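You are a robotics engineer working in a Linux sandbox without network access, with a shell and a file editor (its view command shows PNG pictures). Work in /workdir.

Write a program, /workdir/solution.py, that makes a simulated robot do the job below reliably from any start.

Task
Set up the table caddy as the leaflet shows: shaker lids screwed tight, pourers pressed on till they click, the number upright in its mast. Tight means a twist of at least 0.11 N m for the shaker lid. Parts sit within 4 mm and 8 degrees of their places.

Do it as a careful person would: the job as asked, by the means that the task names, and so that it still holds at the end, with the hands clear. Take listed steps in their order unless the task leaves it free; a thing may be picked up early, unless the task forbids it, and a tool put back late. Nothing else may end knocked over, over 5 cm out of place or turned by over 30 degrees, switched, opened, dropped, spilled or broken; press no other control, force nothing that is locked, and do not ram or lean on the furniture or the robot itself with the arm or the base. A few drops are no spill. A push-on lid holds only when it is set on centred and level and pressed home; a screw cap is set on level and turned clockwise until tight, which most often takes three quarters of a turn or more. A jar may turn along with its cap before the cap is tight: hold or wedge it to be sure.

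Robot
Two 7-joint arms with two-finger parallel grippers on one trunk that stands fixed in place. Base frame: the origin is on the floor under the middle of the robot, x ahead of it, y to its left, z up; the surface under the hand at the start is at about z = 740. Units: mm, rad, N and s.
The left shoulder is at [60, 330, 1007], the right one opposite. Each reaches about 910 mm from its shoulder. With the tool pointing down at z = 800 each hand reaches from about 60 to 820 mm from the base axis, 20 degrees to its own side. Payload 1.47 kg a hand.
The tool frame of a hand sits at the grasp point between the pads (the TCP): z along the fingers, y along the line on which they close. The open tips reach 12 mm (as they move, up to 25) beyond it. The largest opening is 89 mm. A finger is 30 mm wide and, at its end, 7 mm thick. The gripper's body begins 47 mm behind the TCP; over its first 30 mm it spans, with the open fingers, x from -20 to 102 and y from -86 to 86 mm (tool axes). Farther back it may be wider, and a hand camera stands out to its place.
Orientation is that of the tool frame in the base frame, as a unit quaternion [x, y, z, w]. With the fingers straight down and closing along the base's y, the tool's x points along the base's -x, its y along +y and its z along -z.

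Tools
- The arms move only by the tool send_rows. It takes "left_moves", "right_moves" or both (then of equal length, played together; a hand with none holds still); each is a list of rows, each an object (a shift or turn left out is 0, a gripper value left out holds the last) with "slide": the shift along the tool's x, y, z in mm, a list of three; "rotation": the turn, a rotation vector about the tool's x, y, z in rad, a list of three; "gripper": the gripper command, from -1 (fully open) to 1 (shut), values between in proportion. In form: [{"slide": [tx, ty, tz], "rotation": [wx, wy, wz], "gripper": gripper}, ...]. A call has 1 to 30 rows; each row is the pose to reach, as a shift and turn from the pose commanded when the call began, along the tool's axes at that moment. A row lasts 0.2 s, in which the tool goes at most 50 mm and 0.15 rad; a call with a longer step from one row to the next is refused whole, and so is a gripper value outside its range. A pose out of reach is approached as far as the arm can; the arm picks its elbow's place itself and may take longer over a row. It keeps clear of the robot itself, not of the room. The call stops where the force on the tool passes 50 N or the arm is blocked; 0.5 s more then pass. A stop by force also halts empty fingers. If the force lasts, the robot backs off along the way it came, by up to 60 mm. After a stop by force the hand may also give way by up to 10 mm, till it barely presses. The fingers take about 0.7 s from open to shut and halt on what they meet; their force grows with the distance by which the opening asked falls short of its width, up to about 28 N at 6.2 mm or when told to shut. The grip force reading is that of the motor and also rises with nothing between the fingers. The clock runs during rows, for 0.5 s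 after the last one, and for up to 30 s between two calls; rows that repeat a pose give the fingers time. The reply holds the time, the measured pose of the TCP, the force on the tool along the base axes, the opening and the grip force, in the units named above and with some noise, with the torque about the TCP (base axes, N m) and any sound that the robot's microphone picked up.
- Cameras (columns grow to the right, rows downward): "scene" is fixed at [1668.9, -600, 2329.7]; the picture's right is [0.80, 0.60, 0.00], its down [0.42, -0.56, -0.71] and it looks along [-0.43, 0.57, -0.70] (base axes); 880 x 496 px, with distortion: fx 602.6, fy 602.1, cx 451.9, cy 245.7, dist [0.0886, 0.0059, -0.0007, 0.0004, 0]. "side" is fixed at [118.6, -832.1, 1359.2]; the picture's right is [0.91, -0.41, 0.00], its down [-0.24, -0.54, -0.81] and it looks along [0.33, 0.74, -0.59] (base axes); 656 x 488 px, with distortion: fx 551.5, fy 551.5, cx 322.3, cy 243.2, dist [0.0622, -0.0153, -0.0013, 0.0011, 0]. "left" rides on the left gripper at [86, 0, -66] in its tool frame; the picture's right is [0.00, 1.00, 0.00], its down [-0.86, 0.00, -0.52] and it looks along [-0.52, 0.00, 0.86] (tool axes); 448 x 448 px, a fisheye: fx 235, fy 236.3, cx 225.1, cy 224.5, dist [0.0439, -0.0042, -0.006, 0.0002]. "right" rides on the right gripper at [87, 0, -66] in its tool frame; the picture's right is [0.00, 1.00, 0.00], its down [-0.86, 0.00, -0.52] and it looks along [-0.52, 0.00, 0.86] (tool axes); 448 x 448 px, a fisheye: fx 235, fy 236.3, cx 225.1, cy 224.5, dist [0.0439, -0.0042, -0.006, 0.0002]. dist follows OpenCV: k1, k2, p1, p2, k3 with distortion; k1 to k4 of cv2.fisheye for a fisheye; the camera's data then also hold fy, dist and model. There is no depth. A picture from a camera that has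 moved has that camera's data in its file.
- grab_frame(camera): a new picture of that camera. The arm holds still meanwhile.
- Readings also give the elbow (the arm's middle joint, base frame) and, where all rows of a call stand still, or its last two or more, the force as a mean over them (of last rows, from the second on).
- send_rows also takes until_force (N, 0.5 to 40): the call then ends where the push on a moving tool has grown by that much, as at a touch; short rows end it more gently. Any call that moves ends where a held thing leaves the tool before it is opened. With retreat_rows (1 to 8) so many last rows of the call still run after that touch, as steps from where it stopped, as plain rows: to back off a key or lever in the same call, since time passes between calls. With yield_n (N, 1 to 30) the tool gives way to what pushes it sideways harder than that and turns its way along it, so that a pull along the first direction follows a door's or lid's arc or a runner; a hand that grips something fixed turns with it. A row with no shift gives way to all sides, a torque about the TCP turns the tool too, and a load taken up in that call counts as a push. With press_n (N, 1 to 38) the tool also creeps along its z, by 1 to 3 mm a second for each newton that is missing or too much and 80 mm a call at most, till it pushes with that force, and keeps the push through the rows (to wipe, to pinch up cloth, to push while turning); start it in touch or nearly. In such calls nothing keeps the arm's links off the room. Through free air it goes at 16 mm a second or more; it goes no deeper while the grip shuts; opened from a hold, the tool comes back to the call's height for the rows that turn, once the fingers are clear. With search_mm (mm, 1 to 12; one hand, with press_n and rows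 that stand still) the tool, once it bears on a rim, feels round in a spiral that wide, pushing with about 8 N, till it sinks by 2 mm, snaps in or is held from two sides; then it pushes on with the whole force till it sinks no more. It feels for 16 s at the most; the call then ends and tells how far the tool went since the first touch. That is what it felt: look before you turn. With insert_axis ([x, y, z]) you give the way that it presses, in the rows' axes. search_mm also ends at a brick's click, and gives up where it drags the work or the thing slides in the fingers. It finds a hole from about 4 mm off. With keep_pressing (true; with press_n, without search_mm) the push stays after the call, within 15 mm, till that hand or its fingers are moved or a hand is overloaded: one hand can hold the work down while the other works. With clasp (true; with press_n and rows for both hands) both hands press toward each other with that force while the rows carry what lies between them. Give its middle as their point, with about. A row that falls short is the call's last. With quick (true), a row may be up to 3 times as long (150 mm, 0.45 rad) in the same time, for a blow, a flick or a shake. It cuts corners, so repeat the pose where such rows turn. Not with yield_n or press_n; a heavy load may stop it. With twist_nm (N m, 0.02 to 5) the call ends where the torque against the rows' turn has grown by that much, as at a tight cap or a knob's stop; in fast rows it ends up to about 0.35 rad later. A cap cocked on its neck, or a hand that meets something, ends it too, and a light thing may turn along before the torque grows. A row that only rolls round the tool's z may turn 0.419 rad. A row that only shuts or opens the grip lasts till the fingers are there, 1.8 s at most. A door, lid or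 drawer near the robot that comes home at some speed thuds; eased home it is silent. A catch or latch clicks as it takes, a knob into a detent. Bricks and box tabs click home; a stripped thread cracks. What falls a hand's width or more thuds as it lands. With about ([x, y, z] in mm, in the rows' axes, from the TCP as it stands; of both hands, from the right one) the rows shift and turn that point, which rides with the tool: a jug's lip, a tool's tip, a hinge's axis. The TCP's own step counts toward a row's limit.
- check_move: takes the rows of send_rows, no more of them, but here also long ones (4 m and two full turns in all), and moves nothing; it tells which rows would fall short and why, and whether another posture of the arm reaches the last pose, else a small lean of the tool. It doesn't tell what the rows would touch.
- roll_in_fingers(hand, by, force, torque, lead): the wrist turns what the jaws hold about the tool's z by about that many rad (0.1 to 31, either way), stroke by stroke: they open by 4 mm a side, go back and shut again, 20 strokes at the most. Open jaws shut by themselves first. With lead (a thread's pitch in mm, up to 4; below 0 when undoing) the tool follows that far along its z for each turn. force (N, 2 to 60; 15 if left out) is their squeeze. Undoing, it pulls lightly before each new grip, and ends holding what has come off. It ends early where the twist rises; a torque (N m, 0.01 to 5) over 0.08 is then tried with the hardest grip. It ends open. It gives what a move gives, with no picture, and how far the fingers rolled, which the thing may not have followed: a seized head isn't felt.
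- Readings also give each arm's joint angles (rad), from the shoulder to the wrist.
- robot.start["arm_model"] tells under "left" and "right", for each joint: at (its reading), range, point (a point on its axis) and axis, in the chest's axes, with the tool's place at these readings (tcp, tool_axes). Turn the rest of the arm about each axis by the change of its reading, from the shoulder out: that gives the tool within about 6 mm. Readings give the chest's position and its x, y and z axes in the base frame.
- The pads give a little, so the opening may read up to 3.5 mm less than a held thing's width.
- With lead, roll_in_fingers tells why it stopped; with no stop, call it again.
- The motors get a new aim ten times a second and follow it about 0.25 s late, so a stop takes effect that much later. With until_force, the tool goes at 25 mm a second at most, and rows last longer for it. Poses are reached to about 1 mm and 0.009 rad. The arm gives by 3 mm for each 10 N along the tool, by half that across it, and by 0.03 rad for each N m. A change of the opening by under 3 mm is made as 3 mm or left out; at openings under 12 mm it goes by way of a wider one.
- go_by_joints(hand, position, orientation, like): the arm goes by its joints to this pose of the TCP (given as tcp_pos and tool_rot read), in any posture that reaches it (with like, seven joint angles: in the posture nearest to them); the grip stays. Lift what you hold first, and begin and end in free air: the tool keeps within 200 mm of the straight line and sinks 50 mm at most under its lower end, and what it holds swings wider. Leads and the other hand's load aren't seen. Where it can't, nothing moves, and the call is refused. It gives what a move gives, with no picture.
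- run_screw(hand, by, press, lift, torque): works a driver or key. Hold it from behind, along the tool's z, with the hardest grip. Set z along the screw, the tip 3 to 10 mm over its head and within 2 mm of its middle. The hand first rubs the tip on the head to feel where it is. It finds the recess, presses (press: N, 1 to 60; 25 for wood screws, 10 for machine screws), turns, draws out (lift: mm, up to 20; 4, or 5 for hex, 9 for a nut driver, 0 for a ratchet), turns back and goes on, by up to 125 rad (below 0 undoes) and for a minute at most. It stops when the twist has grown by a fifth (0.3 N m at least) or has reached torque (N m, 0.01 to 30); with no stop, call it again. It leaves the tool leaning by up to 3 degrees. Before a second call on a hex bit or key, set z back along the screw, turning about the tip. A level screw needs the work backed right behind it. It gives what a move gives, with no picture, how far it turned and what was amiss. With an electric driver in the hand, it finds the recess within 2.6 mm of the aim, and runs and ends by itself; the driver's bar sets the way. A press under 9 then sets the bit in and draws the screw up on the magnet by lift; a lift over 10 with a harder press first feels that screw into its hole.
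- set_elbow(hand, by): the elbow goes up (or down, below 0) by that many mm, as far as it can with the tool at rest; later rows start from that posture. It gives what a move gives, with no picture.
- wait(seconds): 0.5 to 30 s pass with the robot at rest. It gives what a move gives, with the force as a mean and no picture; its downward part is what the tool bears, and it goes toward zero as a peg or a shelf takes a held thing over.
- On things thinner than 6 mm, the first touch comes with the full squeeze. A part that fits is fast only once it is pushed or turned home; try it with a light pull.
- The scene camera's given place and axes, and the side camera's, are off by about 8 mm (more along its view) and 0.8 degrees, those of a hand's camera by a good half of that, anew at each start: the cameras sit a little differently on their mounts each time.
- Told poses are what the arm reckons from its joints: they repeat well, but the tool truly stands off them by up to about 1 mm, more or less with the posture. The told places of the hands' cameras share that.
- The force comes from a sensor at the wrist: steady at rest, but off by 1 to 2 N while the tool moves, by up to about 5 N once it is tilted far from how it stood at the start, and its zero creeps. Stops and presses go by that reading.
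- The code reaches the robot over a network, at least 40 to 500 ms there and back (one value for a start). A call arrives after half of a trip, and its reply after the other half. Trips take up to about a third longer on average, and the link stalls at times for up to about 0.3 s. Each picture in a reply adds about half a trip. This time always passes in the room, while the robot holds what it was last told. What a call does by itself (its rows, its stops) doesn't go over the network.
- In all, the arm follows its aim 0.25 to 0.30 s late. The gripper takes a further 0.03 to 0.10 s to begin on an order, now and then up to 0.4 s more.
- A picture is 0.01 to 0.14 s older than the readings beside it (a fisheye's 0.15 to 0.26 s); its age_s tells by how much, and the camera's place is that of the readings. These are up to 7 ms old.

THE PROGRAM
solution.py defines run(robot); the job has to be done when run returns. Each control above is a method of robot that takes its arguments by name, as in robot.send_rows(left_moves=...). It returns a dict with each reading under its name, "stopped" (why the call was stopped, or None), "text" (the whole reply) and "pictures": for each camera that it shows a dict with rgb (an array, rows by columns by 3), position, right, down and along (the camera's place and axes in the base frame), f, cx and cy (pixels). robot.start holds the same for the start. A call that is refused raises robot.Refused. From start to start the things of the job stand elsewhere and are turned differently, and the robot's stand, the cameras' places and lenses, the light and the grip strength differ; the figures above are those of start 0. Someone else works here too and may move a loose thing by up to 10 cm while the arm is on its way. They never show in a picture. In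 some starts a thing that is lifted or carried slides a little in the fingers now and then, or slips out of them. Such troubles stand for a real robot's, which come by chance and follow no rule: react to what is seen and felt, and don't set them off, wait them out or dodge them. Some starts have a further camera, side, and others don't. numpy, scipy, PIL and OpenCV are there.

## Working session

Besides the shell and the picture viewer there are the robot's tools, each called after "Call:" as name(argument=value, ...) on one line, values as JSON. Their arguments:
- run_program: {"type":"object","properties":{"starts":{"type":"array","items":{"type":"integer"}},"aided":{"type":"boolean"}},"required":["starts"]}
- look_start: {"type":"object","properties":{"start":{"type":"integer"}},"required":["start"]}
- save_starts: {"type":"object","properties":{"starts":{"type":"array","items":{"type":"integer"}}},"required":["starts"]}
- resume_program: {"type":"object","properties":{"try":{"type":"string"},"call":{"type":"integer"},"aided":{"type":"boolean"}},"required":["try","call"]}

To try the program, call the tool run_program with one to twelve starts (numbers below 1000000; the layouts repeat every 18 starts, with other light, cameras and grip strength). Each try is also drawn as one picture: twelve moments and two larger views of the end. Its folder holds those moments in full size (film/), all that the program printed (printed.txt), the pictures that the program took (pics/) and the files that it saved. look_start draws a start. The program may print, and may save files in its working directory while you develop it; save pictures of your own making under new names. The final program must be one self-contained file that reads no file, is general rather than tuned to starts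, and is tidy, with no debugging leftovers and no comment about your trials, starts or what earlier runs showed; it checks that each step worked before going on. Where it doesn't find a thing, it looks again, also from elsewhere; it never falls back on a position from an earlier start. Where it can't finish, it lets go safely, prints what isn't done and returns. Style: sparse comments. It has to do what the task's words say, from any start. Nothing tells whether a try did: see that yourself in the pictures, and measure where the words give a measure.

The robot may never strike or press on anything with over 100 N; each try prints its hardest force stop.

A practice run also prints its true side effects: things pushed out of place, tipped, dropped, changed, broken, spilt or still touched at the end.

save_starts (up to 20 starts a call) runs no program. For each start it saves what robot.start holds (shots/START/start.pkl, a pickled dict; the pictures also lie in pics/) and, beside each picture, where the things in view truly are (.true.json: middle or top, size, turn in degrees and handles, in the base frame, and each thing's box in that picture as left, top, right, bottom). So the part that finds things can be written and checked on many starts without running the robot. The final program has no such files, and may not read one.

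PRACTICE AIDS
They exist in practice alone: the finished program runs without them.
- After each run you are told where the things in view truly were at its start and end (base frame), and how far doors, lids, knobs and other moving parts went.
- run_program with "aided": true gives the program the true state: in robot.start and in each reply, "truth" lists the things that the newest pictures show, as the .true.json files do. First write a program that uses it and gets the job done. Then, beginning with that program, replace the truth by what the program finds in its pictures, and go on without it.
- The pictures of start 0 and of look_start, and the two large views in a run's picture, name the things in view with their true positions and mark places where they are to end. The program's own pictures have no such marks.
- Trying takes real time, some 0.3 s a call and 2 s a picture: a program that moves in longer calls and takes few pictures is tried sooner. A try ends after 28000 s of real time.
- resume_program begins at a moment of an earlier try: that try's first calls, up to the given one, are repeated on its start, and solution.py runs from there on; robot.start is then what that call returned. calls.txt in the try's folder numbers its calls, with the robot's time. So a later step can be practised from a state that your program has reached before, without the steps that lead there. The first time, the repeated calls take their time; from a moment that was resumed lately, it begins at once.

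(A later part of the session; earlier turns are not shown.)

```bash
cd /workdir && cat src/40_hand* src/50_scene*
```

```text
# ---------------------------------------------------------------- an arm with its gripper

def gripper_balls(opening):
    """Centres and radii of balls that cover the gripper, in tool axes."""
    finger = ([(x, 3.7, z, 4) for x in (-11, 0, 11) for z in (-4, -11)] + [(x, 6.5, z, 7) for x in (-8, 8) for z in (-19, -30)]
              + [(x, 12, -42, 12) for x in (-4, 4)] + [(0, 26, -62, 17)])
    body = ([(0, y, -64, 21) for y in (-30, 0, 30)] + [(0, y, -100, 38) for y in (-22, 22)]
            + [(0, 0, z, 46) for z in (-135, -172, -210, -247)] + [(-42, 0, -118, 26)]
            + [(84, y, -66, 21) for y in (-10, 10)] + [(72, 0, -95, 22), (52, 0, -125, 26)])
    return np.array([(x, side * (opening / 2 + y), fingertip(opening) + z, radius)
                     for x, y, z, radius in finger for side in (-1, 1)] + body)


def load_balls(kind, hold):
    """Points that cover a held thing, as balls in tool axes."""
    points = np.vstack([oblong(2 * length, 2 * width, z, step=12)[:, 0] if radius == 0 else ring(radius, z, step=12)[:, 0]
                        for length, width, radius, low, high in SOLIDS[kind] for z in (low, (low + high) / 2)])
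    return np.c_[hold[0] + points @ hold[1].T, np.zeros(len(points))]


def unit(vectors):
    return vectors / (np.linalg.norm(vectors, axis=-1, keepdims=True) + 1e-9)


def dot(a, b):
    return (a * b).sum(-1)


def between(start, end, step=40.0, turn=0.13):
    """Evenly spaced poses after start, up to end."""
    start, end = np.asarray(start, float), np.asarray(end, float)
    count = int(max(np.linalg.norm(end[:3] - start[:3]) / step, np.linalg.norm(end[3:] - start[3:]) / turn)) + 1
    return list(np.linspace(start, end, count + 1)[1:])


class Hand:
    def __init__(self, robot, name):
        self.robot, self.name, self.reply = robot, name, robot.start
        self.side = 1 if name == 'left' else -1
        self.shoulder = np.array(robot.start['chest position']) + [60, 330 * self.side, 0]
        self.mount, self.tint = np.zeros(6), None
        self.held, self.hold, self.picked = None, None, None
        self.aim, self.clicks, self.misses = (self.tcp, self.tool), 0, []

    def reading(self, key):
        return np.array(self.reply[f'{self.name}_{key}'], float)

    @property
    def tcp(self):
        return self.reading('tcp_pos')

    @property
    def tool(self):
        return Rotation.from_quat(self.reading('tool_rot')).as_matrix()

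    @property
    def opening(self):
        return float(np.clip(self.reading('grip_width'), 0, OPEN))

    @property
    def force(self):
        return self.reading('mean force' if f'{self.name}_mean force' in self.reply else 'ft_force')

    @property
    def wrench(self):
        return np.r_[self.force, self.reading('wrist_torque')]

    @property
    def pose(self):
        return np.r_[self.tcp, angles_of(self.tool)[:2]]

    @property
    def roll(self):
        return self.side * self.reading('joint angles')[6]

    def rows(self, poses):
        origin, tool = self.aim
        rows, last = [], np.zeros(3)
        for pose in poses:
            turn = Rotation.from_matrix(tool.T @ tool_of(pose)).as_rotvec()
            last = min(turn, turn - 2 * PI * unit(turn), key=lambda vector: np.linalg.norm(vector - last))
            rows.append({'slide': ((pose[:3] - origin) @ tool).tolist(), 'rotation': last.tolist()})
        return rows

    def call(self, rows, **options):
        """Plays rows; returns why they were stopped, if they were."""
        self.reply = self.robot.send_rows(**{f'{self.name}_moves': rows}, **options)
        stopped = self.reply['stopped'] or ''
        if stopped or 'press_n' in options or any('out of reach' in key for key in self.reply):
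            self.aim = self.tcp, self.tool
        elif 'slide' in rows[-1]:
            origin, tool = self.aim
            self.aim = origin + tool @ rows[-1]['slide'], tool @ Rotation.from_rotvec(rows[-1]['rotation']).as_matrix()
        self.clicks += 'snap' in str(self.reply.get('heard'))
        if self.held:
            thing = self.held
            thing.position, thing.frame = self.tcp + self.tool @ self.hold[0], self.tool @ self.hold[1]
            if 'left the tool' in stopped:
                self.reply = self.robot.wait(seconds=1)
            if self.opening < 1:
                self.held = None
                raise Trouble(f'the {thing.name} slipped out of the hand')
        return stopped

    def follow(self, poses, **options):
        for first in range(0, len(poses), 20):
            part = list(poses[first:first + 20])
            stopped = self.call(self.rows(part + part[-1:] * 2), **options)
            if stopped:
                return stopped
            if np.linalg.norm(self.aim[0] - part[-1][:3]) > 8 or np.abs(self.aim[1] - tool_of(part[-1])).max() > 0.08:
                return 'out of reach'
        return None

    def near(self, pose):
        """The present pose, with its yaw counted from the side of this one."""
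        here = self.pose
        here[3] = pose[3] + wrap(here[3] - pose[3])
        return here

    def line_to(self, pose, step=30.0, **options):
        return self.follow(between(self.near(pose), pose, step), **options)

    def move(self, pose, step=30.0, **options):
        stopped = self.line_to(pose, step, **options)
        if stopped:
            self.misses.append(pose)
            raise Trouble(f'the {self.name} hand was stopped: {stopped}')

    def grip(self, opening):
        self.call([{'gripper': 1 - 2 * opening / OPEN}])
        if abs(self.opening - opening) > 2:
            self.call([{}] * 2)

    def search(self):
        """Feels round for the hole on whose rim the held thing stands."""
        self.call([{}] * 3, press_n=6, search_mm=4, insert_axis=(-UP @ self.tool).tolist())

    def look(self):
        if np.linalg.norm(self.aim[0] - self.tcp) > 1.2:
            self.aim = self.tcp, self.tool
        view = View(self.robot.grab_frame(camera=self.name)['pictures'][self.name], self.tcp, self.tool, self.opening, self.mount)
        view.balance(np.median(unit(view.counter_colours()), 0) if self.tint is None else self.tint)
        return view

    def calibrate(self, views, caddy):
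        tint = np.median(unit(np.vstack([view.counter_colours() for view in views])), 0)
        for view in views:
            view.balance(tint)
        mount, caddy, misfits = calibrate(views, caddy)
        if max(misfits) > 0.7:
            raise Trouble('the pictures of the caddy do not agree')
        self.mount, self.tint = mount, tint
        return caddy

    def can_follow(self, poses):
        try:
            return 'fall short' not in self.robot.check_move(**{f'{self.name}_moves': self.rows(poses)})['text']
        except self.robot.Refused:
            return False

    def posture(self, poses):
        """Spare reach, bend of the wrist, roll of the last joint and balls along the forearm, with the elbow up."""
        tool = tool_of(poses)
        along = tool[..., 2]
        flange = poses[..., :3] - 247 * along - self.shoulder
        outward = unit(flange - dot(flange, along)[..., None] * along)
        wrist = flange - 76 * outward
        stretch = np.linalg.norm(wrist, axis=-1)
        corner = np.arccos(np.clip((stretch ** 2 + 351.2 ** 2 - 297.7 ** 2) / (2 * 351.2 * stretch), -1, 1))
        bend = np.arctan2(-dot(wrist, along), dot(wrist, outward)) + 77.25 * DEG - corner
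        roll = np.arctan2(dot(outward, tool[..., 1]), dot(outward, tool[..., 0]))
        back = unit(-wrist)
        forearm = np.cos(corner)[..., None] * back + np.sin(corner)[..., None] * unit(UP - back[..., 2:] * back)
        return 649 - stretch, bend, roll, self.shoulder + wrist[..., None, :] + forearm[..., None, :] * [[0], [70], [140]]

    def strain(self, poses):
        """How awkward poses are for the arm, or near to one that failed; infinite where they are out of its reach."""
        spare, bend, roll, _ = self.posture(poses)
        cost = (3 * np.exp(-np.maximum(spare, 0) / 25) + 6 * np.maximum(0.65 - bend, 0) + 3 * np.maximum(bend - 2.1, 0)
                + 1.5 * np.maximum(np.abs(roll) - 1.6, 0) ** 2 + np.maximum(spare - 420, 0) / 25)
        for miss in self.misses:
            off = np.concatenate([(poses - miss)[..., :3] / 60, wrap((poses - miss)[..., 3:]) / (0.7, 0.35)], -1)
            cost = cost + 4 * np.exp(-dot(off, off))
        return np.where((spare > 6) & (spare < 480) & (bend > 0.25) & (bend < 2.7) & (np.abs(roll) < 2.8), cost, np.inf)

    def gaps(self, poses, things, opening, load=None):
        """For each pose, how far the hand and its load stay from each thing and, last, from the counter."""
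        balls = gripper_balls(opening) if load is None else np.vstack([gripper_balls(opening), load])
        centres = poses[..., None, :3] + np.einsum('...ij,nj->...ni', tool_of(poses), balls[:, :3])
        centres = np.concatenate([centres, self.posture(poses)[3]], -2).astype(np.float32)
        radii = np.r_[balls[:, 3], 55, 55, 55]
        return np.stack([(thing.distance(centres) - radii).min(-1) for thing in things]
                        + [(centres[..., 2] - radii).min(-1) - TABLE], -1)

    def routes(self, start, goal, things, opening, load, margin, roll=None):
        """Ways from start to goal that rise over all things in between, the best first."""
        found = []
        roll = self.posture(start)[2] if roll is None else roll
        for turn, level in product((0, -2 * PI, 2 * PI), (False, True)):
            end = np.r_[goal[:3], start[3] + wrap(goal[3] - start[3]) + turn, goal[4]]
            stops = [start, end]
            if level:
                stops[1:1] = [np.r_[0.8 * a[:3] + 0.2 * b[:3], a[3], 0] for a, b in ((start, end), (end, start))]
            straight = np.array([start] + [pose for a, b in zip(stops, stops[1:]) for pose in between(a, b, 28)])
            share = np.linspace(0, 1, len(straight))
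            for pull in (0, 70, 150, 240):
                path = straight - np.outer(np.sin(PI * share) * pull, [1, 0, 0, 0, 0])
                rolls = np.unwrap(self.posture(path)[2])
                rolls += roll + wrap(rolls[0] - roll) - rolls[0]
                if np.abs(rolls).max() > max(2.9, abs(rolls[0]) + 0.05) or path[:, 0].min() < min(start[0], goal[0], 280) - 1:
                    continue
                lifts = np.arange(0, 300, 12.0)
                tight = self.gaps(path[:, None] + np.outer(lifts, [0, 0, 1, 0, 0]), things, opening, load).min(-1) < margin
                floor = path[:, 2] + np.where(tight, lifts + 12, 0).max(1)
                floor = (floor - 14 * np.maximum(np.abs(share - share[:, None]) * (len(share) - 1) - 1, 0)).max(1)
                path[:, 2] = np.minimum(np.maximum.accumulate(floor), np.maximum.accumulate(floor[::-1])[::-1])
                spare, bend, _, _ = self.posture(path)
                if (not tight[:, -1].any() and spare.min() > 0 and spare.max() < max(480, spare[0] + 5)
                        and bend.min() > min(0.15, bend[0] - 0.02)):
                    strain = 60 * np.exp(-spare.min() / 20) + 60 * max(0.4 - bend.min(), 0) + max(spare.max() - 420, 0)
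                    found.append((path[:, 2].mean() + 0.25 * pull + 20 * level + strain, path))
                    if path[:, 2].max() < max(start[2], goal[2]) + 60 and strain < 14:
                        break
        return [path for _, path in sorted(found, key=lambda entry: entry[0])]

    def raise_elbow(self):
        wrist, forearm, _ = self.posture(self.pose)[3]
        if self.reading('elbow')[2] < wrist[2] + 5 * (forearm - wrist)[2] - 100:
            self.reply = self.robot.set_elbow(hand=self.name, by=250)
            self.aim = self.tcp, self.tool

    def route(self, goal, things, load):
        for margin in 32 if self.held else 40, 22, 12:
            for path in self.routes(self.pose, goal, things, self.opening, load, margin, self.roll):
                if self.can_follow(sparse(path) + [goal]):
                    return path
        return None

    def back_out(self, things, load):
        """Goes to a pose nearby from which the arm can rise freely."""
        start = self.pose
        ends = np.array([shifted(start, far * heading(way) + up * UP) + [0, 0, 0, 0, lean]
                         for far, way, up, lean in product((50, 120), YAWS[::3], (0, 50), (0, -start[4]))])
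        lines = np.linspace(start, ends, 7, axis=1)
        room = self.gaps(lines, things, self.opening, load).min(-1)
        costs = self.strain(lines[:, -1]) + self.strain(raised(lines[:, -1], 120)) - np.minimum(room[:, -1], 30) / 10
        costs[room[:, 1:].min(1) < min(room[0, 0], 10) - 1] = np.inf
        if np.isfinite(costs).any():
            self.line_to(ends[costs.argmin()], 10, until_force=12)

    def travel(self, goal, things):
        """Goes to a pose: straight up, across above everything on the way, and straight down."""
        self.raise_elbow()
        load = load_balls(self.held.kind, self.hold) if self.held else None
        path = self.route(goal, things, load)
        if path is None:
            self.back_out(things, load)
            path = self.route(goal, things, load)
        if path is None:
            self.misses.append(goal)
            raise Trouble(f'the {self.name} hand has no way there')
        if path[0, 2] > self.tcp[2] + 4:
            self.move(path[0])
        stopped = self.follow([pose for a, b in zip(path, path[1:]) for pose in between(a, b, 45, 0.135)])
        if stopped:
            self.misses.append(goal)
            raise Trouble(f'the {self.name} hand was stopped: {stopped}')
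        if path[-1, 2] > goal[2] + 1:
            self.move(goal, 30 if path[-1, 2] > goal[2] + 150 else 5, until_force=12)


def sparse(path, count=10):
    return list(path[np.unique(np.linspace(0, len(path) - 1, count).round().astype(int))])


# ---------------------------------------------------------------- what stands where

COUNTER = ((190, -700), (980, 480))
PARTS = {'shaker': SHAKERS, 'cruet': CRUETS, 'mast': ['mast'], 'card': ['card'], 'lid': ['lid'] * 3, 'pourer': ['pourer'] * 2}
SURE = {'caddy': 0.5, 'holder': 0.33, 'shaker': 0.36, 'cruet': 0.36, 'lid': 0.4, 'pourer': 0.42, 'mast': 0.36, 'card': 0.36}
PLAIN, LIKELY, SEATED = 0.48, 0.33, 0.3
SHELF_BEHIND_LEAFLET = 445, 0, 0


def inside(polygon, point):
    return cv2.pointPolygonTest(polygon, (float(point[0]), float(point[1])), True)


class Scene:
    def __init__(self, things=()):
        self.things = list(things)
        self.counter = None

    def get(self, name):
        return next((thing for thing in self.things if thing.name == name), None)

    def loose(self, kind):
        return [thing for thing in self.things if thing.kind == kind and thing.base is None]

    def on(self, base):
        return [thing for thing in self.things if thing.base is base]

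    def but(self, *these):
        return [thing for thing in self.things if thing not in these]

    def shift(self, thing, position, frame):
        """Moves a thing along with all that rests in it."""
        turn = frame @ thing.frame.T
        for other in self.on(thing):
            self.shift(other, position + turn @ (other.position - thing.position), turn @ other.frame)
        thing.position, thing.frame = position, frame

    def taken(self, *but):
        def test(points):
            low = points * [1, 1, 0] + (TABLE + 10) * UP
            return np.min([thing.distance(low) for thing in self.but(*but)], 0) < 8
        return test

    def hidden(self, thing):
        """A test for the points of a thing that others cover in a picture."""
        def test(points, view):
            rays = points[:, None] + unit(view.eye - points)[:, None] * np.arange(8, 190, 4.0)[:, None]
            covered = np.zeros(len(points), bool)
            for other in self.but(thing):
                if other.distance(rays[::6, ::4]).min() < 30:
                    covered |= (other.distance(rays) < 1.5).any(1)
            return covered
        return test

    def track(self, thing, views, span, yaw=0.0, start=None):
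        """Fits a thing near where it is taken to be; span gives the shifts and turns allowed, in level axes with this yaw."""
        ways, basis, start = np.flatnonzero(span), spin(yaw), start or thing
        pivot = start.position + start.frame[:, 2] * GRIP_HEIGHT.get(thing.kind, 0)

        def pose(values):
            six = np.zeros(6)
            six[ways] = values
            turn = Rotation.from_rotvec(basis @ six[3:]).as_matrix()
            return pivot + basis @ six[:3] + turn @ (start.position - pivot), turn @ start.frame

        span = (np.array(span) * [1, 1, 1, DEG, DEG, DEG])[ways]
        if thing.kind == 'lid' and not thing.pitch and ways[-1] == 5:
            return fit_lid(views, pose, np.zeros(len(ways) - 1), span[:-1], self.hidden(thing))
        return fit(views, shape_of(thing.kind, thing.pitch), pose, np.zeros(len(ways)), span, self.hidden(thing))

    def locate(self, thing, views, reach):
        """Fits a thing within reach of its place; along a slot, the slot tells that better than a picture."""
        turn = 12 if thing.lying else 0 if thing.pitch or thing.kind in (*JARS, 'pourer') else 6 if thing.kind in PARTS else 4
        along = not (thing.kind in FLAT and thing.base)
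        rough = self.track(thing, views, (reach * along, reach, 0, 0, 0, turn), thing.yaw)
        # Leaving the height free takes up what is left of the camera's error.
        fine = 2.5 * along, 2.5, 2.5, 0, 0, turn / 6
        return max((self.track(thing, views, fine, thing.yaw, start) for start in (thing, rough)), key=score_of)

    def measure(self, thing, views, reach=12, lenient=False):
        found = self.locate(thing, views, reach)
        lenient = lenient or np.linalg.norm((found.position - thing.position)[:2]) < 2.5
        if found.score < SURE[thing.kind] * (0.75 if lenient else 1) or found.seen < 0.08:
            raise Lost(thing)
        self.shift(thing, np.r_[found.position[:2], thing.position[2]], found.frame)

    def tipped_over(self, pourer, view):
        """Whether a lying pourer is in the other of its two rests."""
        place = np.r_[pourer.point(z=GRIP_HEIGHT['pourer'])[:2], pourer.yaw]
        other = Thing('pourer', 'pourer', *resting('pourer', 116 if pourer.pitch == 90 else 90)(place))
        return Scene(self.but(pourer)).locate(other, [view], 12).score > self.locate(pourer, [view], 3).score + 0.03

    def still_there(self, thing, view):
        try:
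            self.measure(thing, [view])
        except Lost:
            return False
        return True

    def measure_held(self, hand, view):
        """Finds how the held thing has slid in the fingers; a long slide or a tilt has to fit clearly better."""
        thing, yaw, fits = hand.held, hand.pose[3], []
        from_above = abs(unit(thing.position - view.eye)[2]) > 0.4
        in_depth = from_above and thing.kind not in FLAT
        for drop, tip, reach in [(0, 0, 0.2), *product((0, 14, 26), (0, 8), [1])]:
            start = replace(thing, position=thing.position - drop * UP)
            rough = self.track(thing, [view], np.multiply(reach, (6 * in_depth, 0, 8, 0, tip, 0)), yaw, start)
            found = self.track(thing, [view], (1.5 * in_depth, 2 * from_above, 1.5, 0, tip / 4, 0), yaw, rough)
            fits.append(replace(found, score=found.score - 0.1 * bool(tip) - 0.04 * bool(drop)))
        found = max(fits, key=score_of)
        if found.score < SURE[thing.kind] - 0.06:
            raise Trouble(f'the {thing.name} is not seen well in the hand')
        thing.position, thing.frame = found.position, found.frame
        hand.hold = (thing.position - hand.tcp) @ hand.tool, hand.tool.T @ thing.frame

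    def put(self, name, found):
        if not self.get(name):
            self.things.append(Thing(name, name, found.position, found.frame))
        self.shift(self.get(name), found.position, found.frame)

    def shown(self, thing, views):
        """How well the pictures show a thing in its seat."""
        near = nearest_views(views, thing.point(z=GRIP_HEIGHT[thing.kind]), 4)
        turn = 0 if thing.kind in (*JARS, 'pourer') else 4
        found = self.track(thing, near, (4, 4, 4 * (thing.kind == 'lid'), 0, 0, turn))
        return 0.0 if thing.kind == 'card' and len(views) > 1 and not name_of(views, found, 'card') else found.score

    def in_seats(self, name, kind, views):
        """A part as it would sit in each of its empty seats, with how well that fits; an empty well looks a bit like a jar."""
        for base, foot in SEATS[name].items():
            base = self.get(base)
            if base and name not in [thing.name for thing in self.on(base)] and base.base is not self.get('holder'):
                thing = Thing(name, kind, base.point(*foot), base.frame, base)
                yield self.shown(thing, views) - 0.1 * (kind in JARS), thing

    def lacking(self):
        names = [name for names in PARTS.values() for name in names]
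        for thing in self.things:
            if thing.kind in PARTS:
                names.remove(thing.name)
        return names

    def accept(self, options, least):
        """Adds the best of these scored things, as far as they are lacking and their place is free."""
        for score, thing in sorted(options, key=lambda option: -option[0]):
            if score > least and thing.name in self.lacking() and thing not in self.things:
                if thing.base or not self.taken()(thing.point(z=GRIP_HEIGHT[thing.kind])):
                    self.things.append(thing)

    def take_stock(self, views, caddy):
        """Finds all things anew: first those that are plain to see, then the doubtful and, on a later look, the fallen."""
        later = bool(self.things)
        self.things = [thing for thing in self.things if thing.base or thing.kind not in PARTS]
        self.put('caddy', caddy)
        leaflet = find_leaflet(views, ((480, -400), (1000, 450)))
        self.put('leaflet', leaflet)
        self.put('shelf', replace(leaflet, position=leaflet.position + SHELF_BEHIND_LEAFLET, frame=np.eye(3)))
        self.put('holder', find_holder(views, COUNTER, self.taken(self.get('holder')), self.get('holder')))
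        for thing in sorted(self.things, key=lambda thing: -thing.position[2]):
            if thing.base and not thing.base.closed and not self.on(thing) and self.shown(thing, views) < SEATED:
                self.things.remove(thing)

        def search(finder, kind):
            return [(found.score, Thing(name, kind, found.position, found.frame))
                    for name, found in finder(views, COUNTER, kind, self.taken())]

        options = {kind: [] for kind in PARTS}
        for least, (kind, names) in product((PLAIN, LIKELY), PARTS.items()):
            wanted = set(names) & set(self.lacking())
            if wanted and least == PLAIN:
                options[kind] += [] if kind in FLAT else search(find_loose, kind)
                options[kind] += [option for name in wanted for option in self.in_seats(name, kind, views)]
            elif wanted and later and kind != 'pourer':
                options[kind] += search(find_fallen, kind)
            self.accept(options[kind], least)

    def free_spots(self, thing, near):
        """Places between the things as they first stood, and so on the counter: roomy ones, spread out, near a point."""
        spots = np.array([(x, y, TABLE) for x in range(250, 800, 35) for y in range(-500, 300, 35)
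                          if inside(self.counter, (x, y)) > 10], float)
        room = np.min([other.distance(spots + 12 * UP) for other in self.but(thing)], 0)
        chosen = []
        for index in np.argsort(np.linalg.norm(spots - near, axis=1) / 8 - np.minimum(room, 100)):
            if room[index] > 42 and len(chosen) < 12 and all(np.linalg.norm(spots[index] - spot) > 60 for spot in chosen):
                chosen.append(spots[index])
        return chosen
```

```bash
cd /workdir && cat src/60_plan* src/70_moves*
```

```text
# ---------------------------------------------------------------- choosing hand and grasp

LEANS = np.array([0, 8, 16, 24, 32, -8, -16]) * DEG
HOVER = {'shaker': 55, 'cruet': 70, 'lid': 45, 'pourer': 50, 'mast': 45, 'card': 45}


@dataclass
class Goal:
    """Where a thing is to go: the place of its foot in a base's axes (or on the counter), and how it may be turned."""
    foot: np.ndarray
    base: object = None
    turns: tuple = ()
    pitch: int = 0
    rise: float = 15.0
    back: float = 0.0
    sweep: int = 0

    @property
    def place(self):
        return self.base.point(*self.foot) if self.base else self.foot

    def yaws(self, hold):
        """The hand's yaws that give the thing one of its turns."""
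        if not self.turns:
            return YAWS
        way = axes(0.0, self.lean(hold)) @ hold[1][:, 2 if self.pitch else 0]
        return np.array(self.turns) + (self.base.yaw if self.base else 0) - np.arctan2(way[1], way[0])

    def lean(self, hold):
        upright = np.arctan2(hold[1][0, 2], -hold[1][2, 2])
        return min(wrap(upright + self.pitch * DEG), wrap(upright - self.pitch * DEG), key=abs)

    def pose(self, hold, yaw):
        yaw, lean = np.broadcast_arrays(yaw, self.lean(hold))
        return np.concatenate([self.place - axes(yaw, lean) @ hold[0], yaw[..., None], lean[..., None]], -1)

    def lookout(self, pose):
        """From where the hand sees both its load and the goal."""
        return np.concatenate([pose[..., :3] + (self.rise + self.back / 2) * UP - self.back * heading(pose[..., 3]), pose[..., 3:]], -1)


def grasp(thing, yaw, lean):
    """The tool's pose for gripping a thing; for low things the fingers' lower corners just clear the counter."""
    point = thing.point(z=GRIP_HEIGHT[thing.kind])
    across, along = 0.0, {'shaker': 4, 'cruet': 4, 'mast': 9, 'card': 13}.get(thing.kind)
    if along is None or thing.pitch:
        pitch, slant = thing.pitch, lean
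        if thing.kind == 'lid' and thing.lying:
            pitch, slant = 0, lean - np.copysign(PI / 2, lean)
        height = RESTS[thing.kind][pitch] + GRIP_HEIGHT[thing.kind] * np.cos(pitch * DEG)
        across = -7 * np.clip(slant / (25 * DEG), -1, 1)
        room = height - min(1.5, height / 3) - (15 - abs(across)) * abs(np.sin(slant))
        along = max(fingertip(thing.width) - room / np.cos(slant), 4)
    yaw, lean = np.broadcast_arrays(yaw, lean)
    return np.concatenate([point - axes(yaw, lean) @ [across, 0, along], yaw[..., None], lean[..., None]], -1)


def pressing(point, yaw, lean):
    """The tool's pose with the lowest edge of the fingertips across a point."""
    place = point - axes(yaw, lean) @ [-15 * np.sign(lean), 0, fingertip(13)]
    return np.stack(np.broadcast_arrays(*np.moveaxis(place, -1, 0), yaw, lean), -1)


def hold_of(thing, pose):
    tool = tool_of(pose)
    return (thing.position - pose[:3]) @ tool, tool.T @ thing.frame


def crowding(gaps):
    things, counter = gaps[..., :-1], gaps[..., -1]
    return np.where((things.min(-1) > 2.5) & (counter > 0), 8 * np.exp(-np.maximum(things, 0) / 6).sum(-1), np.inf)


def pick_costs(hand, poses, opening, hover, things):
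    levels = poses[:, None] + np.outer([0, 25, hover + 25], [0, 0, 1, 0, 0])
    return hand.strain(levels).max(1) + crowding(hand.gaps(levels, things, opening)).max(1)


def set_costs(hand, width, hold, goal, things):
    """Cost of each of the goal's yaws; with a sweep, of turning on clockwise from it by so many steps."""
    poses = goal.pose(hold, goal.yaws(hold))
    levels = np.stack([poses, raised(poses, 25), raised(poses, goal.rise + 25), goal.lookout(poses)], 1)
    others = [thing for thing in things if thing is not goal.base or thing.kind in ('caddy', 'holder')]
    costs = hand.strain(levels).max(1) + crowding(hand.gaps(levels, others, width + 13)).max(1)
    if goal.sweep:
        rolls = hand.posture(poses)[2]
        costs = np.where(np.abs(rolls - np.roll(rolls, goal.sweep)) < PI, np.max([np.roll(costs, k) for k in range(goal.sweep + 1)], 0), np.inf)
    return costs


def grasp_ways(thing, goal):
    """Leans and yaws at which a thing may be gripped.  A quarter turn is made by leaning one way, then the other;
    of the things that lie, only a pourer goes straight to its seat."""
    turn = thing.pitch - goal.pitch
    if turn > 90 or turn and goal.base and thing.kind != 'pourer':
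        return []
    on_end = not thing.lying and thing.kind not in FLAT
    if turn == 90:
        ways = [(lean * DEG, PI * (lean > 0)) for lean in (48, 55, 62, -28, -35) if lean > 0 or not goal.base]
    else:
        ways = product(LEANS, [0]) if on_end else product(np.r_[LEANS, -24 * DEG], (0, PI))
    return [(lean, YAWS if on_end else np.array([thing.yaw + side])) for lean, side in ways]


@dataclass
class Move:
    cost: float
    thing: Thing
    hand: Hand
    yaw: float
    lean: float
    set_yaw: float


def moves(hands, thing, goal, things):
    """All ways of taking a thing to a goal with one grasp, the best first."""
    found = []
    for hand in hands:
        for lean, yaws in grasp_ways(thing, goal):
            poses = grasp(thing, yaws, lean)
            picks = pick_costs(hand, poses, thing.jaws, HOVER[thing.kind], things)
            picks += abs(lean) * (1 if thing.pitch or thing.kind == 'pourer' else 3) + 2 * (lean < -25 * DEG)
            if np.isfinite(picks).any():
                hold = hold_of(thing, poses[0])
                ends = goal.yaws(hold)
                costs = picks[:, None] + set_costs(hand, thing.width, hold, goal, things)
                costs += 0.2 * np.abs(wrap(yaws[:, None] - ends))
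                for pick in np.argsort(costs.min(1))[:9:4]:
                    found.append(Move(costs[pick].min(), thing, hand, yaws[pick], lean, ends[costs[pick].argmin()]))
    return sorted((move for move in found if np.isfinite(move.cost)), key=lambda move: move.cost)


def pushes(hands, thing, things, counter):
    """Ways of pushing a thing to a roomy place with the shut fingertips, as (cost, hand, start, end), the best first."""
    middle, found = thing.point(z=SOLIDS[thing.kind][0][4] / 2), []
    tip = np.r_[middle[:2], max(middle[2] - 4, TABLE + 3)]
    for way, length in product(YAWS[::2], (60, 110, 170)):
        track = middle + np.outer(np.linspace(0, length, 12), heading(way))
        track[-1, 2] = TABLE + 12
        room = np.min([other.distance(track) for other in things], 0)
        if room.min() < min(room[0], WIDTHS[thing.kind] / 2) - 3 or room[-1] < 45 or inside(counter, track[-1]) < 0:
            continue
        end = tip + (length - 25) * heading(way)
        for hand, lean in product(hands, LEANS[::2]):
            poses = pressing(np.linspace(tip - 30 * heading(way), end, 6)[:, None], way + np.arange(4) * PI / 2, lean)
            costs = hand.strain(poses).max(0) + crowding(hand.gaps(poses, things, 0)).max(0) - min(room[-1], 90) / 15
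            for back in (0, 12, 25, 50) if np.isfinite(costs).any() else ():
                starts = shifted(poses[0], -back * heading(way))
                total = costs + pick_costs(hand, starts, 0, 50, things + [thing]) + (length + back) / 80
                found.append((total.min(), hand, starts[total.argmin()], poses[-1, total.argmin()]))
    return sorted((push for push in found if np.isfinite(push[0])), key=lambda push: push[0])


# ---------------------------------------------------------------- looking, fetching and bringing

class Worker:
    def __init__(self, robot):
        self.hands = [Hand(robot, 'left'), Hand(robot, 'right')]
        self.scene = Scene()

    def obstacles(self, hand, *but):
        other = self.hands[hand is self.hands[0]]
        return self.scene.but(hand.held, *but) + [Thing('hand', 'hand', other.tcp, np.eye(3))]

    def go(self, hand, pose):
        hand.travel(np.array(pose, float), self.obstacles(hand))

    def park(self, hand):
        rest = np.array([310, 450 * hand.side, 1050, 50 * DEG * hand.side, 0])
        if np.linalg.norm(hand.tcp - rest[:3]) > 30:
            self.go(hand, rest)

    def use(self, hand):
        self.park(self.hands[hand is self.hands[0]])

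    def survey(self, attempt):
        """Looks over the counter with both hands, calibrates their cameras on the caddy and finds all things."""
        scout, before = self.hands[0], self.scene.get('caddy')
        self.use(scout)
        self.go(scout, (520, 0, 1060, 0, 10 * DEG))
        scout.grip(OPEN)
        caddy = find_caddy([scout.look()], COUNTER, before)
        x, y = np.clip(caddy[:2], (430, -100), (640, 100))
        views, vary = [], (attempt + 1) % 3 - 1
        for hand in self.hands:
            self.use(hand)
            hand.grip(OPEN)
            side, out, seen = hand.side, 40 - 40 * hand.side, []
            for ahead, aside, z, yaw, lean in (
                    (-70, y * side, 985, 0, 10), (-40, 60, 1030, -30, 15), (-40, 130 + out, 1000, -100, 10),
                    (-30, 250 + out, 1030, 0, 20), (-40, 220 + out, 1000, 80, 10), (-80, 280 + out, 1010, 135, 0)):
                yaw = (yaw - 15 * abs(vary)) * side
                self.go(hand, (x + ahead - 30 * abs(vary), (aside + 45 * vary) * side, z, yaw * DEG, lean * DEG))
                seen.append(hand.look())
            if hand.tint is None:
                caddy = hand.calibrate(seen, caddy)
            views += seen
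        caddy = fit(views, caddy_shape, standing(TABLE), find_caddy(views, COUNTER, before), (6, 6, 3 * DEG))
        self.scene.take_stock(views, caddy)
        if self.scene.lacking():
            raise Trouble('not found: ' + ', '.join(self.scene.lacking()))
        if self.scene.counter is None:
            places = [thing.position[:2] for thing in self.scene.things if thing.kind in SURE]
            self.scene.counter = cv2.convexHull(np.float32(places))

    def follow_caddy(self, hand):
        """Finds the caddy again after it was moved, without putting the load down."""
        caddy, views = self.scene.get('caddy'), []
        hand.line_to(raised(hand.pose, 100), 20)
        for aside in -50, 50:
            self.go(hand, (min(caddy.position[0] - 50, 520), caddy.position[1] + aside, 1000, 0, 10 * DEG))
            views.append(hand.look())
        found = fit(views, caddy_shape, standing(TABLE), find_caddy(views, COUNTER, caddy), (6, 6, 3 * DEG))
        if found.score < SURE['caddy']:
            raise Lost(caddy)
        self.scene.put('caddy', found)

    def works(self, move, goal):
        """Whether the arm has a way for the whole of a move."""
        hand, thing = move.hand, move.thing
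        pick = grasp(thing, move.yaw, move.lean)
        hover, hold = raised(pick, HOVER[thing.kind]), hold_of(thing, pick)
        end = goal.pose(hold, move.set_yaw)
        there = hand.routes(hand.pose, hover, self.obstacles(hand), thing.jaws, None, 22, hand.roll)
        on = hand.routes(hover, goal.lookout(end), self.obstacles(hand, thing), thing.width, load_balls(thing.kind, hold), 14)
        return bool(there and on) and hand.can_follow(sparse(there[0]) + [pick] + sparse(on[0]) + [end])

    def choose(self, things, goal, limit=np.inf):
        found = [move for thing in things for move in moves(self.hands, thing, goal, self.scene.but(thing)) if move.cost < limit]
        for move in sorted(found, key=lambda move: move.cost)[:12]:
            self.use(move.hand)
            if self.works(move, goal):
                return move
        return None

    def stopovers(self, thing, goal):
        """Places on the counter from which a thing can be taken to its goal, as goals, the best first."""
        pitch = 90 if thing.pitch and (thing.kind == 'pourer' or not goal.base) else 0
        yaws = np.arange(0, 360, 40) * DEG if pitch or thing.kind in FLAT else [0.0]
        others, options = self.scene.but(thing), []
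        for spot, yaw in product(self.scene.free_spots(thing, goal.place), yaws):
            there = Thing(thing.name, thing.kind, *resting(thing.kind, pitch)(np.r_[spot[:2], yaw]))
            onward = moves(self.hands, there, goal, others)
            if onward and min(other.distance(there.position) for other in others) > 30:
                stop = Goal(there.position, turns=(yaw,) * (len(yaws) > 1), pitch=pitch)
                options.append((onward[0].cost + np.linalg.norm((spot - thing.position)[:2]) / 200, stop))
        return [stop for _, stop in sorted(options, key=lambda option: option[0])]

    def restage(self, thing, goal):
        """Lays a thing where it can be taken to the goal or, failing that, to such a place; returns whether it did."""
        stops = self.stopovers(thing, goal)[:16] if thing.pitch or thing.kind not in FLAT else []
        for stop in stops:
            move = self.choose([thing], stop, 9)
            if move:
                self.take(move)
                self.put_down(move.hand, stop, move.set_yaw)
                return True
        return bool(thing.pitch and stops and not stops[0].pitch) and self.restage(thing, stops[0])

    def shift_clear(self, thing):
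        """Lifts a fallen thing to a roomier place, as it lies; returns whether it did."""
        for spot in self.scene.free_spots(thing, thing.position) if thing.pitch else []:
            stop = Goal(spot + RESTS[thing.kind][thing.pitch] * UP, pitch=thing.pitch)
            move = np.linalg.norm(spot - thing.position) > 50 and self.choose([thing], stop)
            if move:
                self.take(move)
                self.put_down(move.hand, stop, move.set_yaw)
                return True
        return False

    def push_clear(self, thing):
        for _, hand, start, end in pushes(self.hands, thing, self.scene.but(thing), self.scene.counter)[:12]:
            self.use(hand)
            hand.grip(0)
            if hand.route(raised(start, 50), self.obstacles(hand), None) is not None:
                self.go(hand, raised(start, 50))
                hand.move(start, 4, until_force=5)
                if hand.line_to(end, 4, until_force=5):
                    hand.misses.append(start)
                hand.line_to(shifted(hand.pose, 8 * unit(start[:3] - end[:3])))
                return

    def fetch(self, things, goal):
        """Picks up one of these things so that it can go to the goal, laying it elsewhere first if need be."""
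        for hand in self.hands:
            if hand.held in things:
                self.scene.measure_held(hand, hand.look())
                return Move(0, hand.held, hand, *hand.pose[3:], hand.pose[3])
        move = self.choose(things, goal, 7)
        for _ in range(4):
            if not move:
                things = sorted(things, key=lambda thing: thing.pitch)
                moved = any(self.restage(thing, goal) for thing in things)
                move = self.choose(things, goal)
                if not (move or moved or self.shift_clear(things[0])):
                    break
        if not move:
            if not things[0].base:
                self.push_clear(things[0])
            raise Trouble(f'no grasp takes the {things[0].name} to its place')
        self.take(move)
        return move

    def take(self, move):
        self.seize(move)
        move.thing.base = None
        move.hand.move(raised(move.hand.pose, 28), 12)

    def seize(self, move):
        hand, thing, kind = move.hand, move.thing, move.thing.kind
        directed = thing.lying or kind in FLAT
        yaw = move.yaw - directed * thing.yaw

        def pose():
            return grasp(thing, yaw + directed * thing.yaw, move.lean)

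        hand.grip(thing.jaws)
        self.go(hand, raised(pose(), HOVER[kind]))
        view = hand.look()
        if thing.base:
            self.scene.measure(thing.base.base or thing.base, [view])
        self.scene.measure(thing, [view], 4 if thing.base else 12)
        if kind == 'pourer' and thing.lying and self.scene.tipped_over(thing, view):
            raise Lost(thing)
        hand.move(raised(pose(), HOVER[kind] - 12))
        try:
            if hand.line_to(pose(), 5, until_force=8) and hand.tcp[2] > pose()[2] + 2.5:
                raise Lost(thing)
            self.scene.measure(thing, [hand.look()], 5, lenient=True)
            hand.call([{'gripper': 1}])
            if not -3.8 < hand.opening - thing.width < 2 or hand.opening < 1:
                raise Lost(thing)
        except Lost:
            hand.misses.append(pose())
            hand.grip(thing.jaws)
            hand.move(raised(hand.pose, HOVER[kind]))
            raise
        position, frame = hold_of(thing, hand.pose)
        grip = position + GRIP_HEIGHT[kind] * frame[:, 2]
        if directed:
            axis = frame[:, 2 if thing.lying else 0]
            frame = Rotation.align_vectors([axis * [1, 0, 1]], [axis])[0].as_matrix() @ frame
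        hand.held, hand.picked = thing, hand.pose
        hand.hold = grip * [1, 0, 1] - GRIP_HEIGHT[kind] * frame[:, 2], frame

    def bring(self, hand, goal, yaw):
        """Carries the held thing to just above its seat; returns the tool's pose at the seat."""
        caddy = self.scene.get('caddy')
        for _ in range(5):
            yaws = goal.yaws(hand.hold)
            costs = set_costs(hand, hand.opening, hand.hold, goal, self.obstacles(hand)) + np.abs(wrap(yaws - yaw))
            if not np.isfinite(costs).any():
                raise Trouble(f'the {hand.held.name} cannot be set down as it is held')
            yaw = yaws[costs.argmin()]
            planned = goal.pose(hand.hold, yaw)
            self.go(hand, goal.lookout(planned))
            view = hand.look()
            self.scene.measure_held(hand, view)
            if not self.scene.still_there(caddy, view):
                self.follow_caddy(hand)
                continue
            if goal.base is not caddy:
                self.scene.measure(goal.base, [view], 5)
            yaws = goal.yaws(hand.hold)
            pose = goal.pose(hand.hold, yaws[np.abs(wrap(yaws - yaw)).argmin()])
            if np.linalg.norm(pose[:3] - planned[:3]) < 8:
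                hand.move(raised(pose, goal.rise), 15)
                return pose
        raise Trouble(f'the place for the {hand.held.name} does not keep still')

    def let_go(self, hand, base):
        thing, hand.held = hand.held, None
        thing.base = base
        hand.follow([hand.pose])
        hand.grip(min(hand.opening + 14, OPEN))
        hand.move(raised(hand.pose, HOVER[thing.kind]), 15)
        return thing

    def put_down(self, hand, goal, yaw):
        pose = goal.pose(hand.hold, yaw)
        self.go(hand, raised(pose, 30))
        hand.line_to(raised(pose, -4), 2.5, until_force=3)
        thing = self.let_go(hand, None)
        grip = thing.point(z=GRIP_HEIGHT[thing.kind])
        thing.position, thing.frame = resting(thing.kind, goal.pitch)(np.r_[grip[:2], thing.yaw])

    def put_back(self, hand):
        """Sets the held thing down where it was picked up, by feel."""
        self.use(hand)
        self.go(hand, raised(hand.picked, 50))
        hand.line_to(raised(hand.picked, -3), 3, until_force=3)
        if hand.held.kind in FLAT and hand.tcp[2] > hand.picked[2] + 8:
            hand.search()
        self.let_go(hand, None)
```

```bash
cd /workdir && cat src/80_job*
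```

```text
# ---------------------------------------------------------------- the steps of the leaflet

ATTEMPTS = 8
CAP_TOP = 19.7
PITCH = 4.0
TIGHT = 0.18
CANT = 11 * DEG
GIVE = np.array([0.25, 0.25, 0.35])


class Job(Worker):
    def sink(self, hand, pose, force, by=3.0, step=2.5):
        """Lowers the held thing till it bears; returns how far above the pose it then is."""
        hand.line_to(raised(pose, -by), step, until_force=force)
        return hand.tcp[2] - pose[2]

    def goal(self, name, base, **manner):
        return Goal(SEATS[name][base], self.scene.get(base), **manner)

    def feel_in(self, hand, pose):
        """Lowers the held thing into a hole, feeling round for it if it lands on the rim."""
        if self.sink(hand, pose, 4, 4) > 5:
            hand.search()
        return hand.tcp[2] - pose[2] < 5

    def confirm(self, hand, goal):
        """Lets go and checks in a picture that the thing sits in its place."""
        thing = self.let_go(hand, goal.base)
        thing.position, thing.frame = goal.place, goal.base.frame
        view = hand.look()
        self.scene.measure(self.scene.get('caddy'), [view], 6)
        if self.scene.shown(thing, [view]) < SEATED:
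            raise Trouble(f'the {thing.name} does not sit in its place')

    def insert(self, things, goal):
        move = self.fetch(things, goal)
        hand, caddy = move.hand, self.scene.get('caddy')
        for _ in range(4):
            pose = self.bring(hand, goal, move.set_yaw)
            if self.feel_in(hand, pose) and self.scene.still_there(caddy, hand.look()):
                return self.confirm(hand, goal)
            hand.move(raised(pose, goal.rise), 8)
        hand.misses.append(pose)
        raise Trouble(f'the {move.thing.name} does not go in')

    def seat_jar(self, name):
        self.insert([self.scene.get(name)], self.goal(name, 'caddy', rise=36))

    def seat_mast(self, name):
        self.insert([self.scene.get(name)], self.goal(name, 'caddy', turns=(0, PI), rise=36))

    def screw_lid(self, name):
        goal = self.goal('lid', name, rise=22, back=40, sweep=6)
        hand = self.grip_again(goal) if self.scene.on(goal.base) else self.set_lid_on(goal)
        self.tighten(hand, goal)
        goal.base.closed = True
        self.confirm(hand, goal)

    def set_lid_on(self, goal):
        move = self.fetch(self.scene.loose('lid'), goal)
        hand = move.hand
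        for _ in range(4):
            pose = self.bring(hand, goal, move.set_yaw)
            if 2 < self.sink(hand, pose, 4, 0, 1.5) < 9.5:
                return hand
            hand.move(raised(pose, goal.rise), 8)
        raise Trouble('the lid does not sit on the neck')

    def grip_again(self, goal):
        """Grips a lid that is on its jar but not yet tight."""
        lid = self.scene.on(goal.base)[0]
        move = self.choose([lid], goal)
        if not move:
            raise Trouble('the lid is out of reach')
        self.seize(replace(move, yaw=move.set_yaw))
        self.scene.measure_held(move.hand, move.hand.look())
        goal.base.position = np.r_[lid.position[:2], goal.base.position[2]]
        return move.hand

    def stroke_range(self, hand, goal):
        """The yaws between which the hand can turn about the lid, clockwise."""
        costs = set_costs(hand, hand.opening, hand.hold, replace(goal, sweep=0, back=0, rise=0), self.obstacles(hand))
        here = int(np.abs(wrap(YAWS - hand.pose[3])).argmin())
        costs, rolls = np.roll(costs, -here), np.roll(hand.posture(goal.pose(hand.hold, YAWS))[2], -here)
        fine = costs <= costs[np.arange(-goal.sweep, 1)].max() + 0.8
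        ahead, behind = (int(np.argmin(np.r_[[fine[k * way] and abs(rolls[k * way] - rolls[0]) < 2.6 for k in range(1, 13)], False])) for way in (-1, 1))
        ahead = max(ahead, 4)
        yaw = hand.pose[3]
        return yaw + min(behind, 14 - ahead) * 10 * DEG, yaw - ahead * 10 * DEG

    def tighten(self, hand, goal):
        """Runs the lid down its thread stroke by stroke, then draws it tight."""
        lid, hold, yaw = hand.held, hand.hold, hand.pose[3]
        first, last = self.stroke_range(hand, goal)
        height, rest, snug = lid.position[2] - goal.place[2], None, False

        def helix(angle):
            return raised(goal.pose(hold, angle), max(height - PITCH * max(yaw - angle, 0) / (2 * PI), 0))

        for _ in range(18):
            hand.call([{'gripper': 1}] + hand.rows([raised(helix(yaw), -1.0 if snug else -2.5)] * 2))
            hand.held = lid
            if snug:
                twist = self.draw_tight(hand, goal, [helix(angle) for angle in np.arange(yaw, last, -3 * DEG)[:12]], rest)
                if twist > TIGHT:
                    if height > 4:
                        raise Trouble('the lid jams before it is down')
                    return
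                snug = twist > 0.07
            else:
                stroke = [raised(helix(angle), -2.5) for angle in np.linspace(yaw, last, int((yaw - last) / 0.11) + 2)]
                stopped = hand.call(hand.rows(stroke[1:]), twist_nm=0.1)
                down = height - PITCH * (yaw - last) / (2 * PI) < -0.5
                snug = bool(stopped) or down or rest is not None and self.twist(hand, rest) > 0.07
            here = hand.near(helix(last + 1))[3]
            height, yaw = height - PITCH * (yaw - here) / (2 * PI), here
            hand.held, lid.base = None, goal.base
            hand.grip(WIDTHS['lid'] + 13)
            if hand.follow([helix(angle) for angle in np.linspace(yaw, first, int((first - yaw) / 0.13) + 2)]):
                raise Trouble('the hand cannot turn back')
            yaw, rest = first, hand.wrench
        raise Trouble('the lid does not get tight')

    def twist(self, hand, rest):
        """The torque against a clockwise turn, about the held thing's own axis."""
        load = hand.wrench - rest
        return (load[3:] + np.cross(hand.tcp - hand.held.position, load[:3]) / 1000) @ hand.held.frame[:, 2]

    def draw_tight(self, hand, goal, poses, rest):
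        """Cants the jar till it jams in its well, turns the lid on in small steps and returns the greatest twist."""
        pivot, across = goal.base.point(z=12), self.scene.get('caddy').frame[:, 1]
        others = self.obstacles(hand, goal.base)

        def cost(way):
            ends = np.array([canted(pose, pivot, way, CANT) for pose in (poses[0], poses[-1])])
            return np.minimum(hand.strain(ends), 50).sum() + 8 * np.exp(-hand.gaps(ends, others, WIDTHS['lid']) / 6).sum()

        way = min(across, -across, key=cost)
        shift, twist = np.zeros(3), 0.0
        for share, pose in [(share, poses[0]) for share in (0.35, 0.65, 0.85, 1)] + [(1, pose) for pose in poses]:
            if hand.follow([shifted(canted(pose, pivot, way, share * CANT), shift)]):
                break
            twist = max(twist, self.twist(hand, rest) if pose is not poses[0] else 0)
            if twist > TIGHT:
                break
            excess = hand.force - rest[:3] - 3.5 * UP + 4.5 * way
            shift = np.clip(shift + np.clip(GIVE * excess, -1.5, 1.5), [-8, -8, -3], [8, 8, 4])
        pose = pose + [0, 0, 0, 2 * DEG, 0]
        hand.follow([shifted(canted(pose, pivot, way, part * share * CANT), part * shift) for part in np.linspace(1, 0, 6)])
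        return twist

    def press_pourer(self, name):
        jar = self.scene.get(name)
        for hand in self.hands:
            hand.clicks = 0
        try:
            if not self.scene.on(jar):
                self.insert(self.scene.loose('pourer'), self.goal('pourer', name, rise=30))
            if not any(hand.clicks for hand in self.hands):
                self.press_home(self.scene.on(jar)[0])
        finally:
            jar.closed = any(hand.clicks for hand in self.hands)

    def press_home(self, pourer):
        """Presses on the cap with the fingertips on both sides of the spout, harder step by step, till it clicks."""
        options = []
        for hand, lean in product(self.hands, np.r_[LEANS, -32 * DEG, -42 * DEG]):
            poses = pressing(pourer.point(z=CAP_TOP), YAWS, lean)
            costs = pick_costs(hand, poses, 28, 45, self.scene.but(pourer, pourer.base))
            costs += 3 * abs(lean) + np.abs(wrap(YAWS - hand.pose[3])) / 5
            options.append((costs.min() + np.linalg.norm(hand.tcp - pourer.position) / 500, hand, YAWS[costs.argmin()], lean))
        _, hand, yaw, lean = min(options, key=lambda option: option[0])
        self.use(hand)
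        hand.grip(pourer.jaws)
        self.go(hand, raised(pressing(pourer.point(z=CAP_TOP), yaw, lean), 45))
        view = hand.look()
        self.scene.measure(self.scene.get('caddy'), [view])
        self.scene.measure(pourer, [view], 5)
        hand.grip(13)
        pose, rest = pressing(pourer.point(z=CAP_TOP), yaw, lean), hand.force
        if abs(self.sink(hand, pose, 4, 4, 2) - 1) < 4.5:
            pose = start = hand.pose
            for _ in range(18):
                load = hand.force - rest
                pose = shifted(pose, np.clip(GIVE * (load - 48 * UP), -2.5, 2.5))
                if hand.clicks or load[2] > 41 or hand.tcp[2] < start[2] - 6 or hand.follow([pose]):
                    break
        hand.line_to(raised(hand.pose, 8), 8)
        hand.move(raised(hand.pose, 40), 12)
        if not hand.clicks:
            raise Trouble('the pourer does not click')

    def slot_card(self, name):
        goal = self.goal(name, 'mast', turns=(0, PI), rise=32, back=45)
        move = self.fetch([self.scene.get(name)], goal)
        hand = move.hand
        for overshoot in 2.5, 5, 0.5, 7:
            pose = self.bring(hand, goal, move.set_yaw)
            if self.enter_slot(hand, goal, pose, overshoot) and self.sink(hand, pose, 3, 4, 1.0) < 5 and self.caught(hand):
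                return self.confirm(hand, goal)
            hand.move(raised(hand.pose, 22), 8)
        raise Trouble('the card does not go into the slot')

    def enter_slot(self, hand, goal, pose, overshoot):
        """Dips one corner of the card into the slot, takes up the mast's play with it and swings the card upright."""
        way = min(1, -1, key=lambda way: hand.strain(pose + [0, 0, 20, 0, way * 14 * DEG]))
        along, across = heading(pose[3]) * way, heading(pose[3] + PI / 2)
        corner = (goal.place - 30 * along - pose[:3]) @ tool_of(pose)

        def tipped(tilt, inset, depth):
            lean = pose[4] + way * tilt * DEG
            place = goal.place + (inset - 30) * along + aside * across + (13 - depth) * UP
            return np.r_[place - axes(pose[3], lean) @ corner, pose[3], lean]

        for aside in 0, 0.9, -0.9, 1.8, -1.8:
            hand.move(tipped(14, 9, -14), 10)
            hand.move(tipped(14, 9, -6), 3)
            aside += (tipped(14, 9, -6)[:3] - hand.tcp) @ across
            if self.sink(hand, tipped(14, 9, 6), 2, 0, 0.8) < 2.5:
                hand.follow(between(tipped(14, 9, 6), tipped(11, -overshoot, 6), 1.5)
                            + between(tipped(11, -overshoot, 6), tipped(0, -overshoot, 6), 0.7), until_force=5)
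                return abs(hand.pose[4] - pose[4]) < 1.5 * DEG
        return False

    def caught(self, hand):
        """Whether the held card meets the slot on both of its faces; it is left midway between these touches."""
        pose, touches = raised(hand.pose, 1.5), []
        for side in 1, -1:
            if hand.line_to(shifted(pose, 15 * side * hand.tool[:, 1]), 2, until_force=2):
                touches.append(hand.tcp - pose[:3])
        hand.move(shifted(pose, sum(touches) / 2 if len(touches) == 2 else 0), 3)
        return len(touches) == 2

    def steps(self):
        """The steps still to do, in their order."""
        seated = {thing.name for thing in self.scene.things if thing.base and thing.base.kind != 'holder'}
        closed = {thing.name for thing in self.scene.things if thing.closed}
        groups = (('{} shaker in its well', self.seat_jar, SHAKERS, seated), ('lid tight on the {}', self.screw_lid, SHAKERS, closed),
                  ('{} cruet in its well', self.seat_jar, CRUETS, seated), ('pourer clicked onto the {}', self.press_pourer, CRUETS, closed),
                  ('{} in its socket', self.seat_mast, ['mast'], seated), ('number {} in the mast', self.slot_card, ['card'], seated))
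        return [(title.format(name), step, name) for title, step, names, done in groups for name in names if name not in done]

    def inspect(self):
        """Checks from three sides that all parts sit in the caddy."""
        caddy = self.scene.get('caddy')
        hand = min(self.hands, key=lambda hand: np.linalg.norm(hand.tcp - caddy.position))
        self.use(hand)
        self.go(hand, (min(caddy.position[0] - 60, 540), caddy.position[1], 1020, 0, 10 * DEG))
        hand.grip(OPEN)
        views = []
        for aside, yaw in (-90, 40), (0, 0), (90, -40):
            self.go(hand, (min(caddy.position[0] - 60, 540), caddy.position[1] + aside, 1020, yaw * DEG, 10 * DEG))
            views.append(hand.look())
        self.scene.measure(caddy, views)
        for thing in self.scene.things:
            if thing.base and not self.scene.on(thing) and self.scene.shown(thing, views) < SEATED:
                thing.base.closed = False
                raise Lost(thing)

    def clear(self, keep=()):
        """Lifts both hands clear, after putting back what they hold unless it is of a kind to keep."""
        for hand in self.hands:
            if hand.held and hand.held.base:
                self.let_go(hand, hand.held.base)
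            if hand.tcp[2] < 950:
                hand.line_to(raised(hand.pose, 45), 15)
            if hand.held and hand.held.kind not in keep:
                self.put_back(hand)

    def attempt(self, action, *arguments):
        try:
            action(*arguments)
        except (Trouble, self.hands[0].robot.Refused) as trouble:
            print('Trouble:', trouble)
            return False
        return True

    def set_up(self, attempt):
        self.clear(keep=FLAT)
        if not any(hand.held for hand in self.hands):
            self.survey(attempt)
        for _, step, name in self.steps():
            step(name)
        self.inspect()

    def work(self):
        """Tries till all is done, or till the same step has failed too often."""
        failures, left = 0, np.inf
        while failures < ATTEMPTS and not self.attempt(self.set_up, failures):
            failures = failures + 1 if len(self.steps()) >= left else 1
            left = min(left, len(self.steps()))
        self.attempt(self.clear)
        for hand in self.hands:
            if hand.held:
                self.attempt(self.lay_down, hand)
            self.attempt(self.park, hand)
        if failures == ATTEMPTS:
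            print('Not done:', '; '.join([title for title, _, _ in self.steps()] + ['final check']))

    def lay_down(self, hand):
        """Lowers the held thing right where it is till it bears, and lets go."""
        hand.line_to(raised(hand.pose, TABLE - hand.tcp[2]), 5, until_force=3)
        self.let_go(hand, None)


def run(robot):
    Job(robot).work()
```

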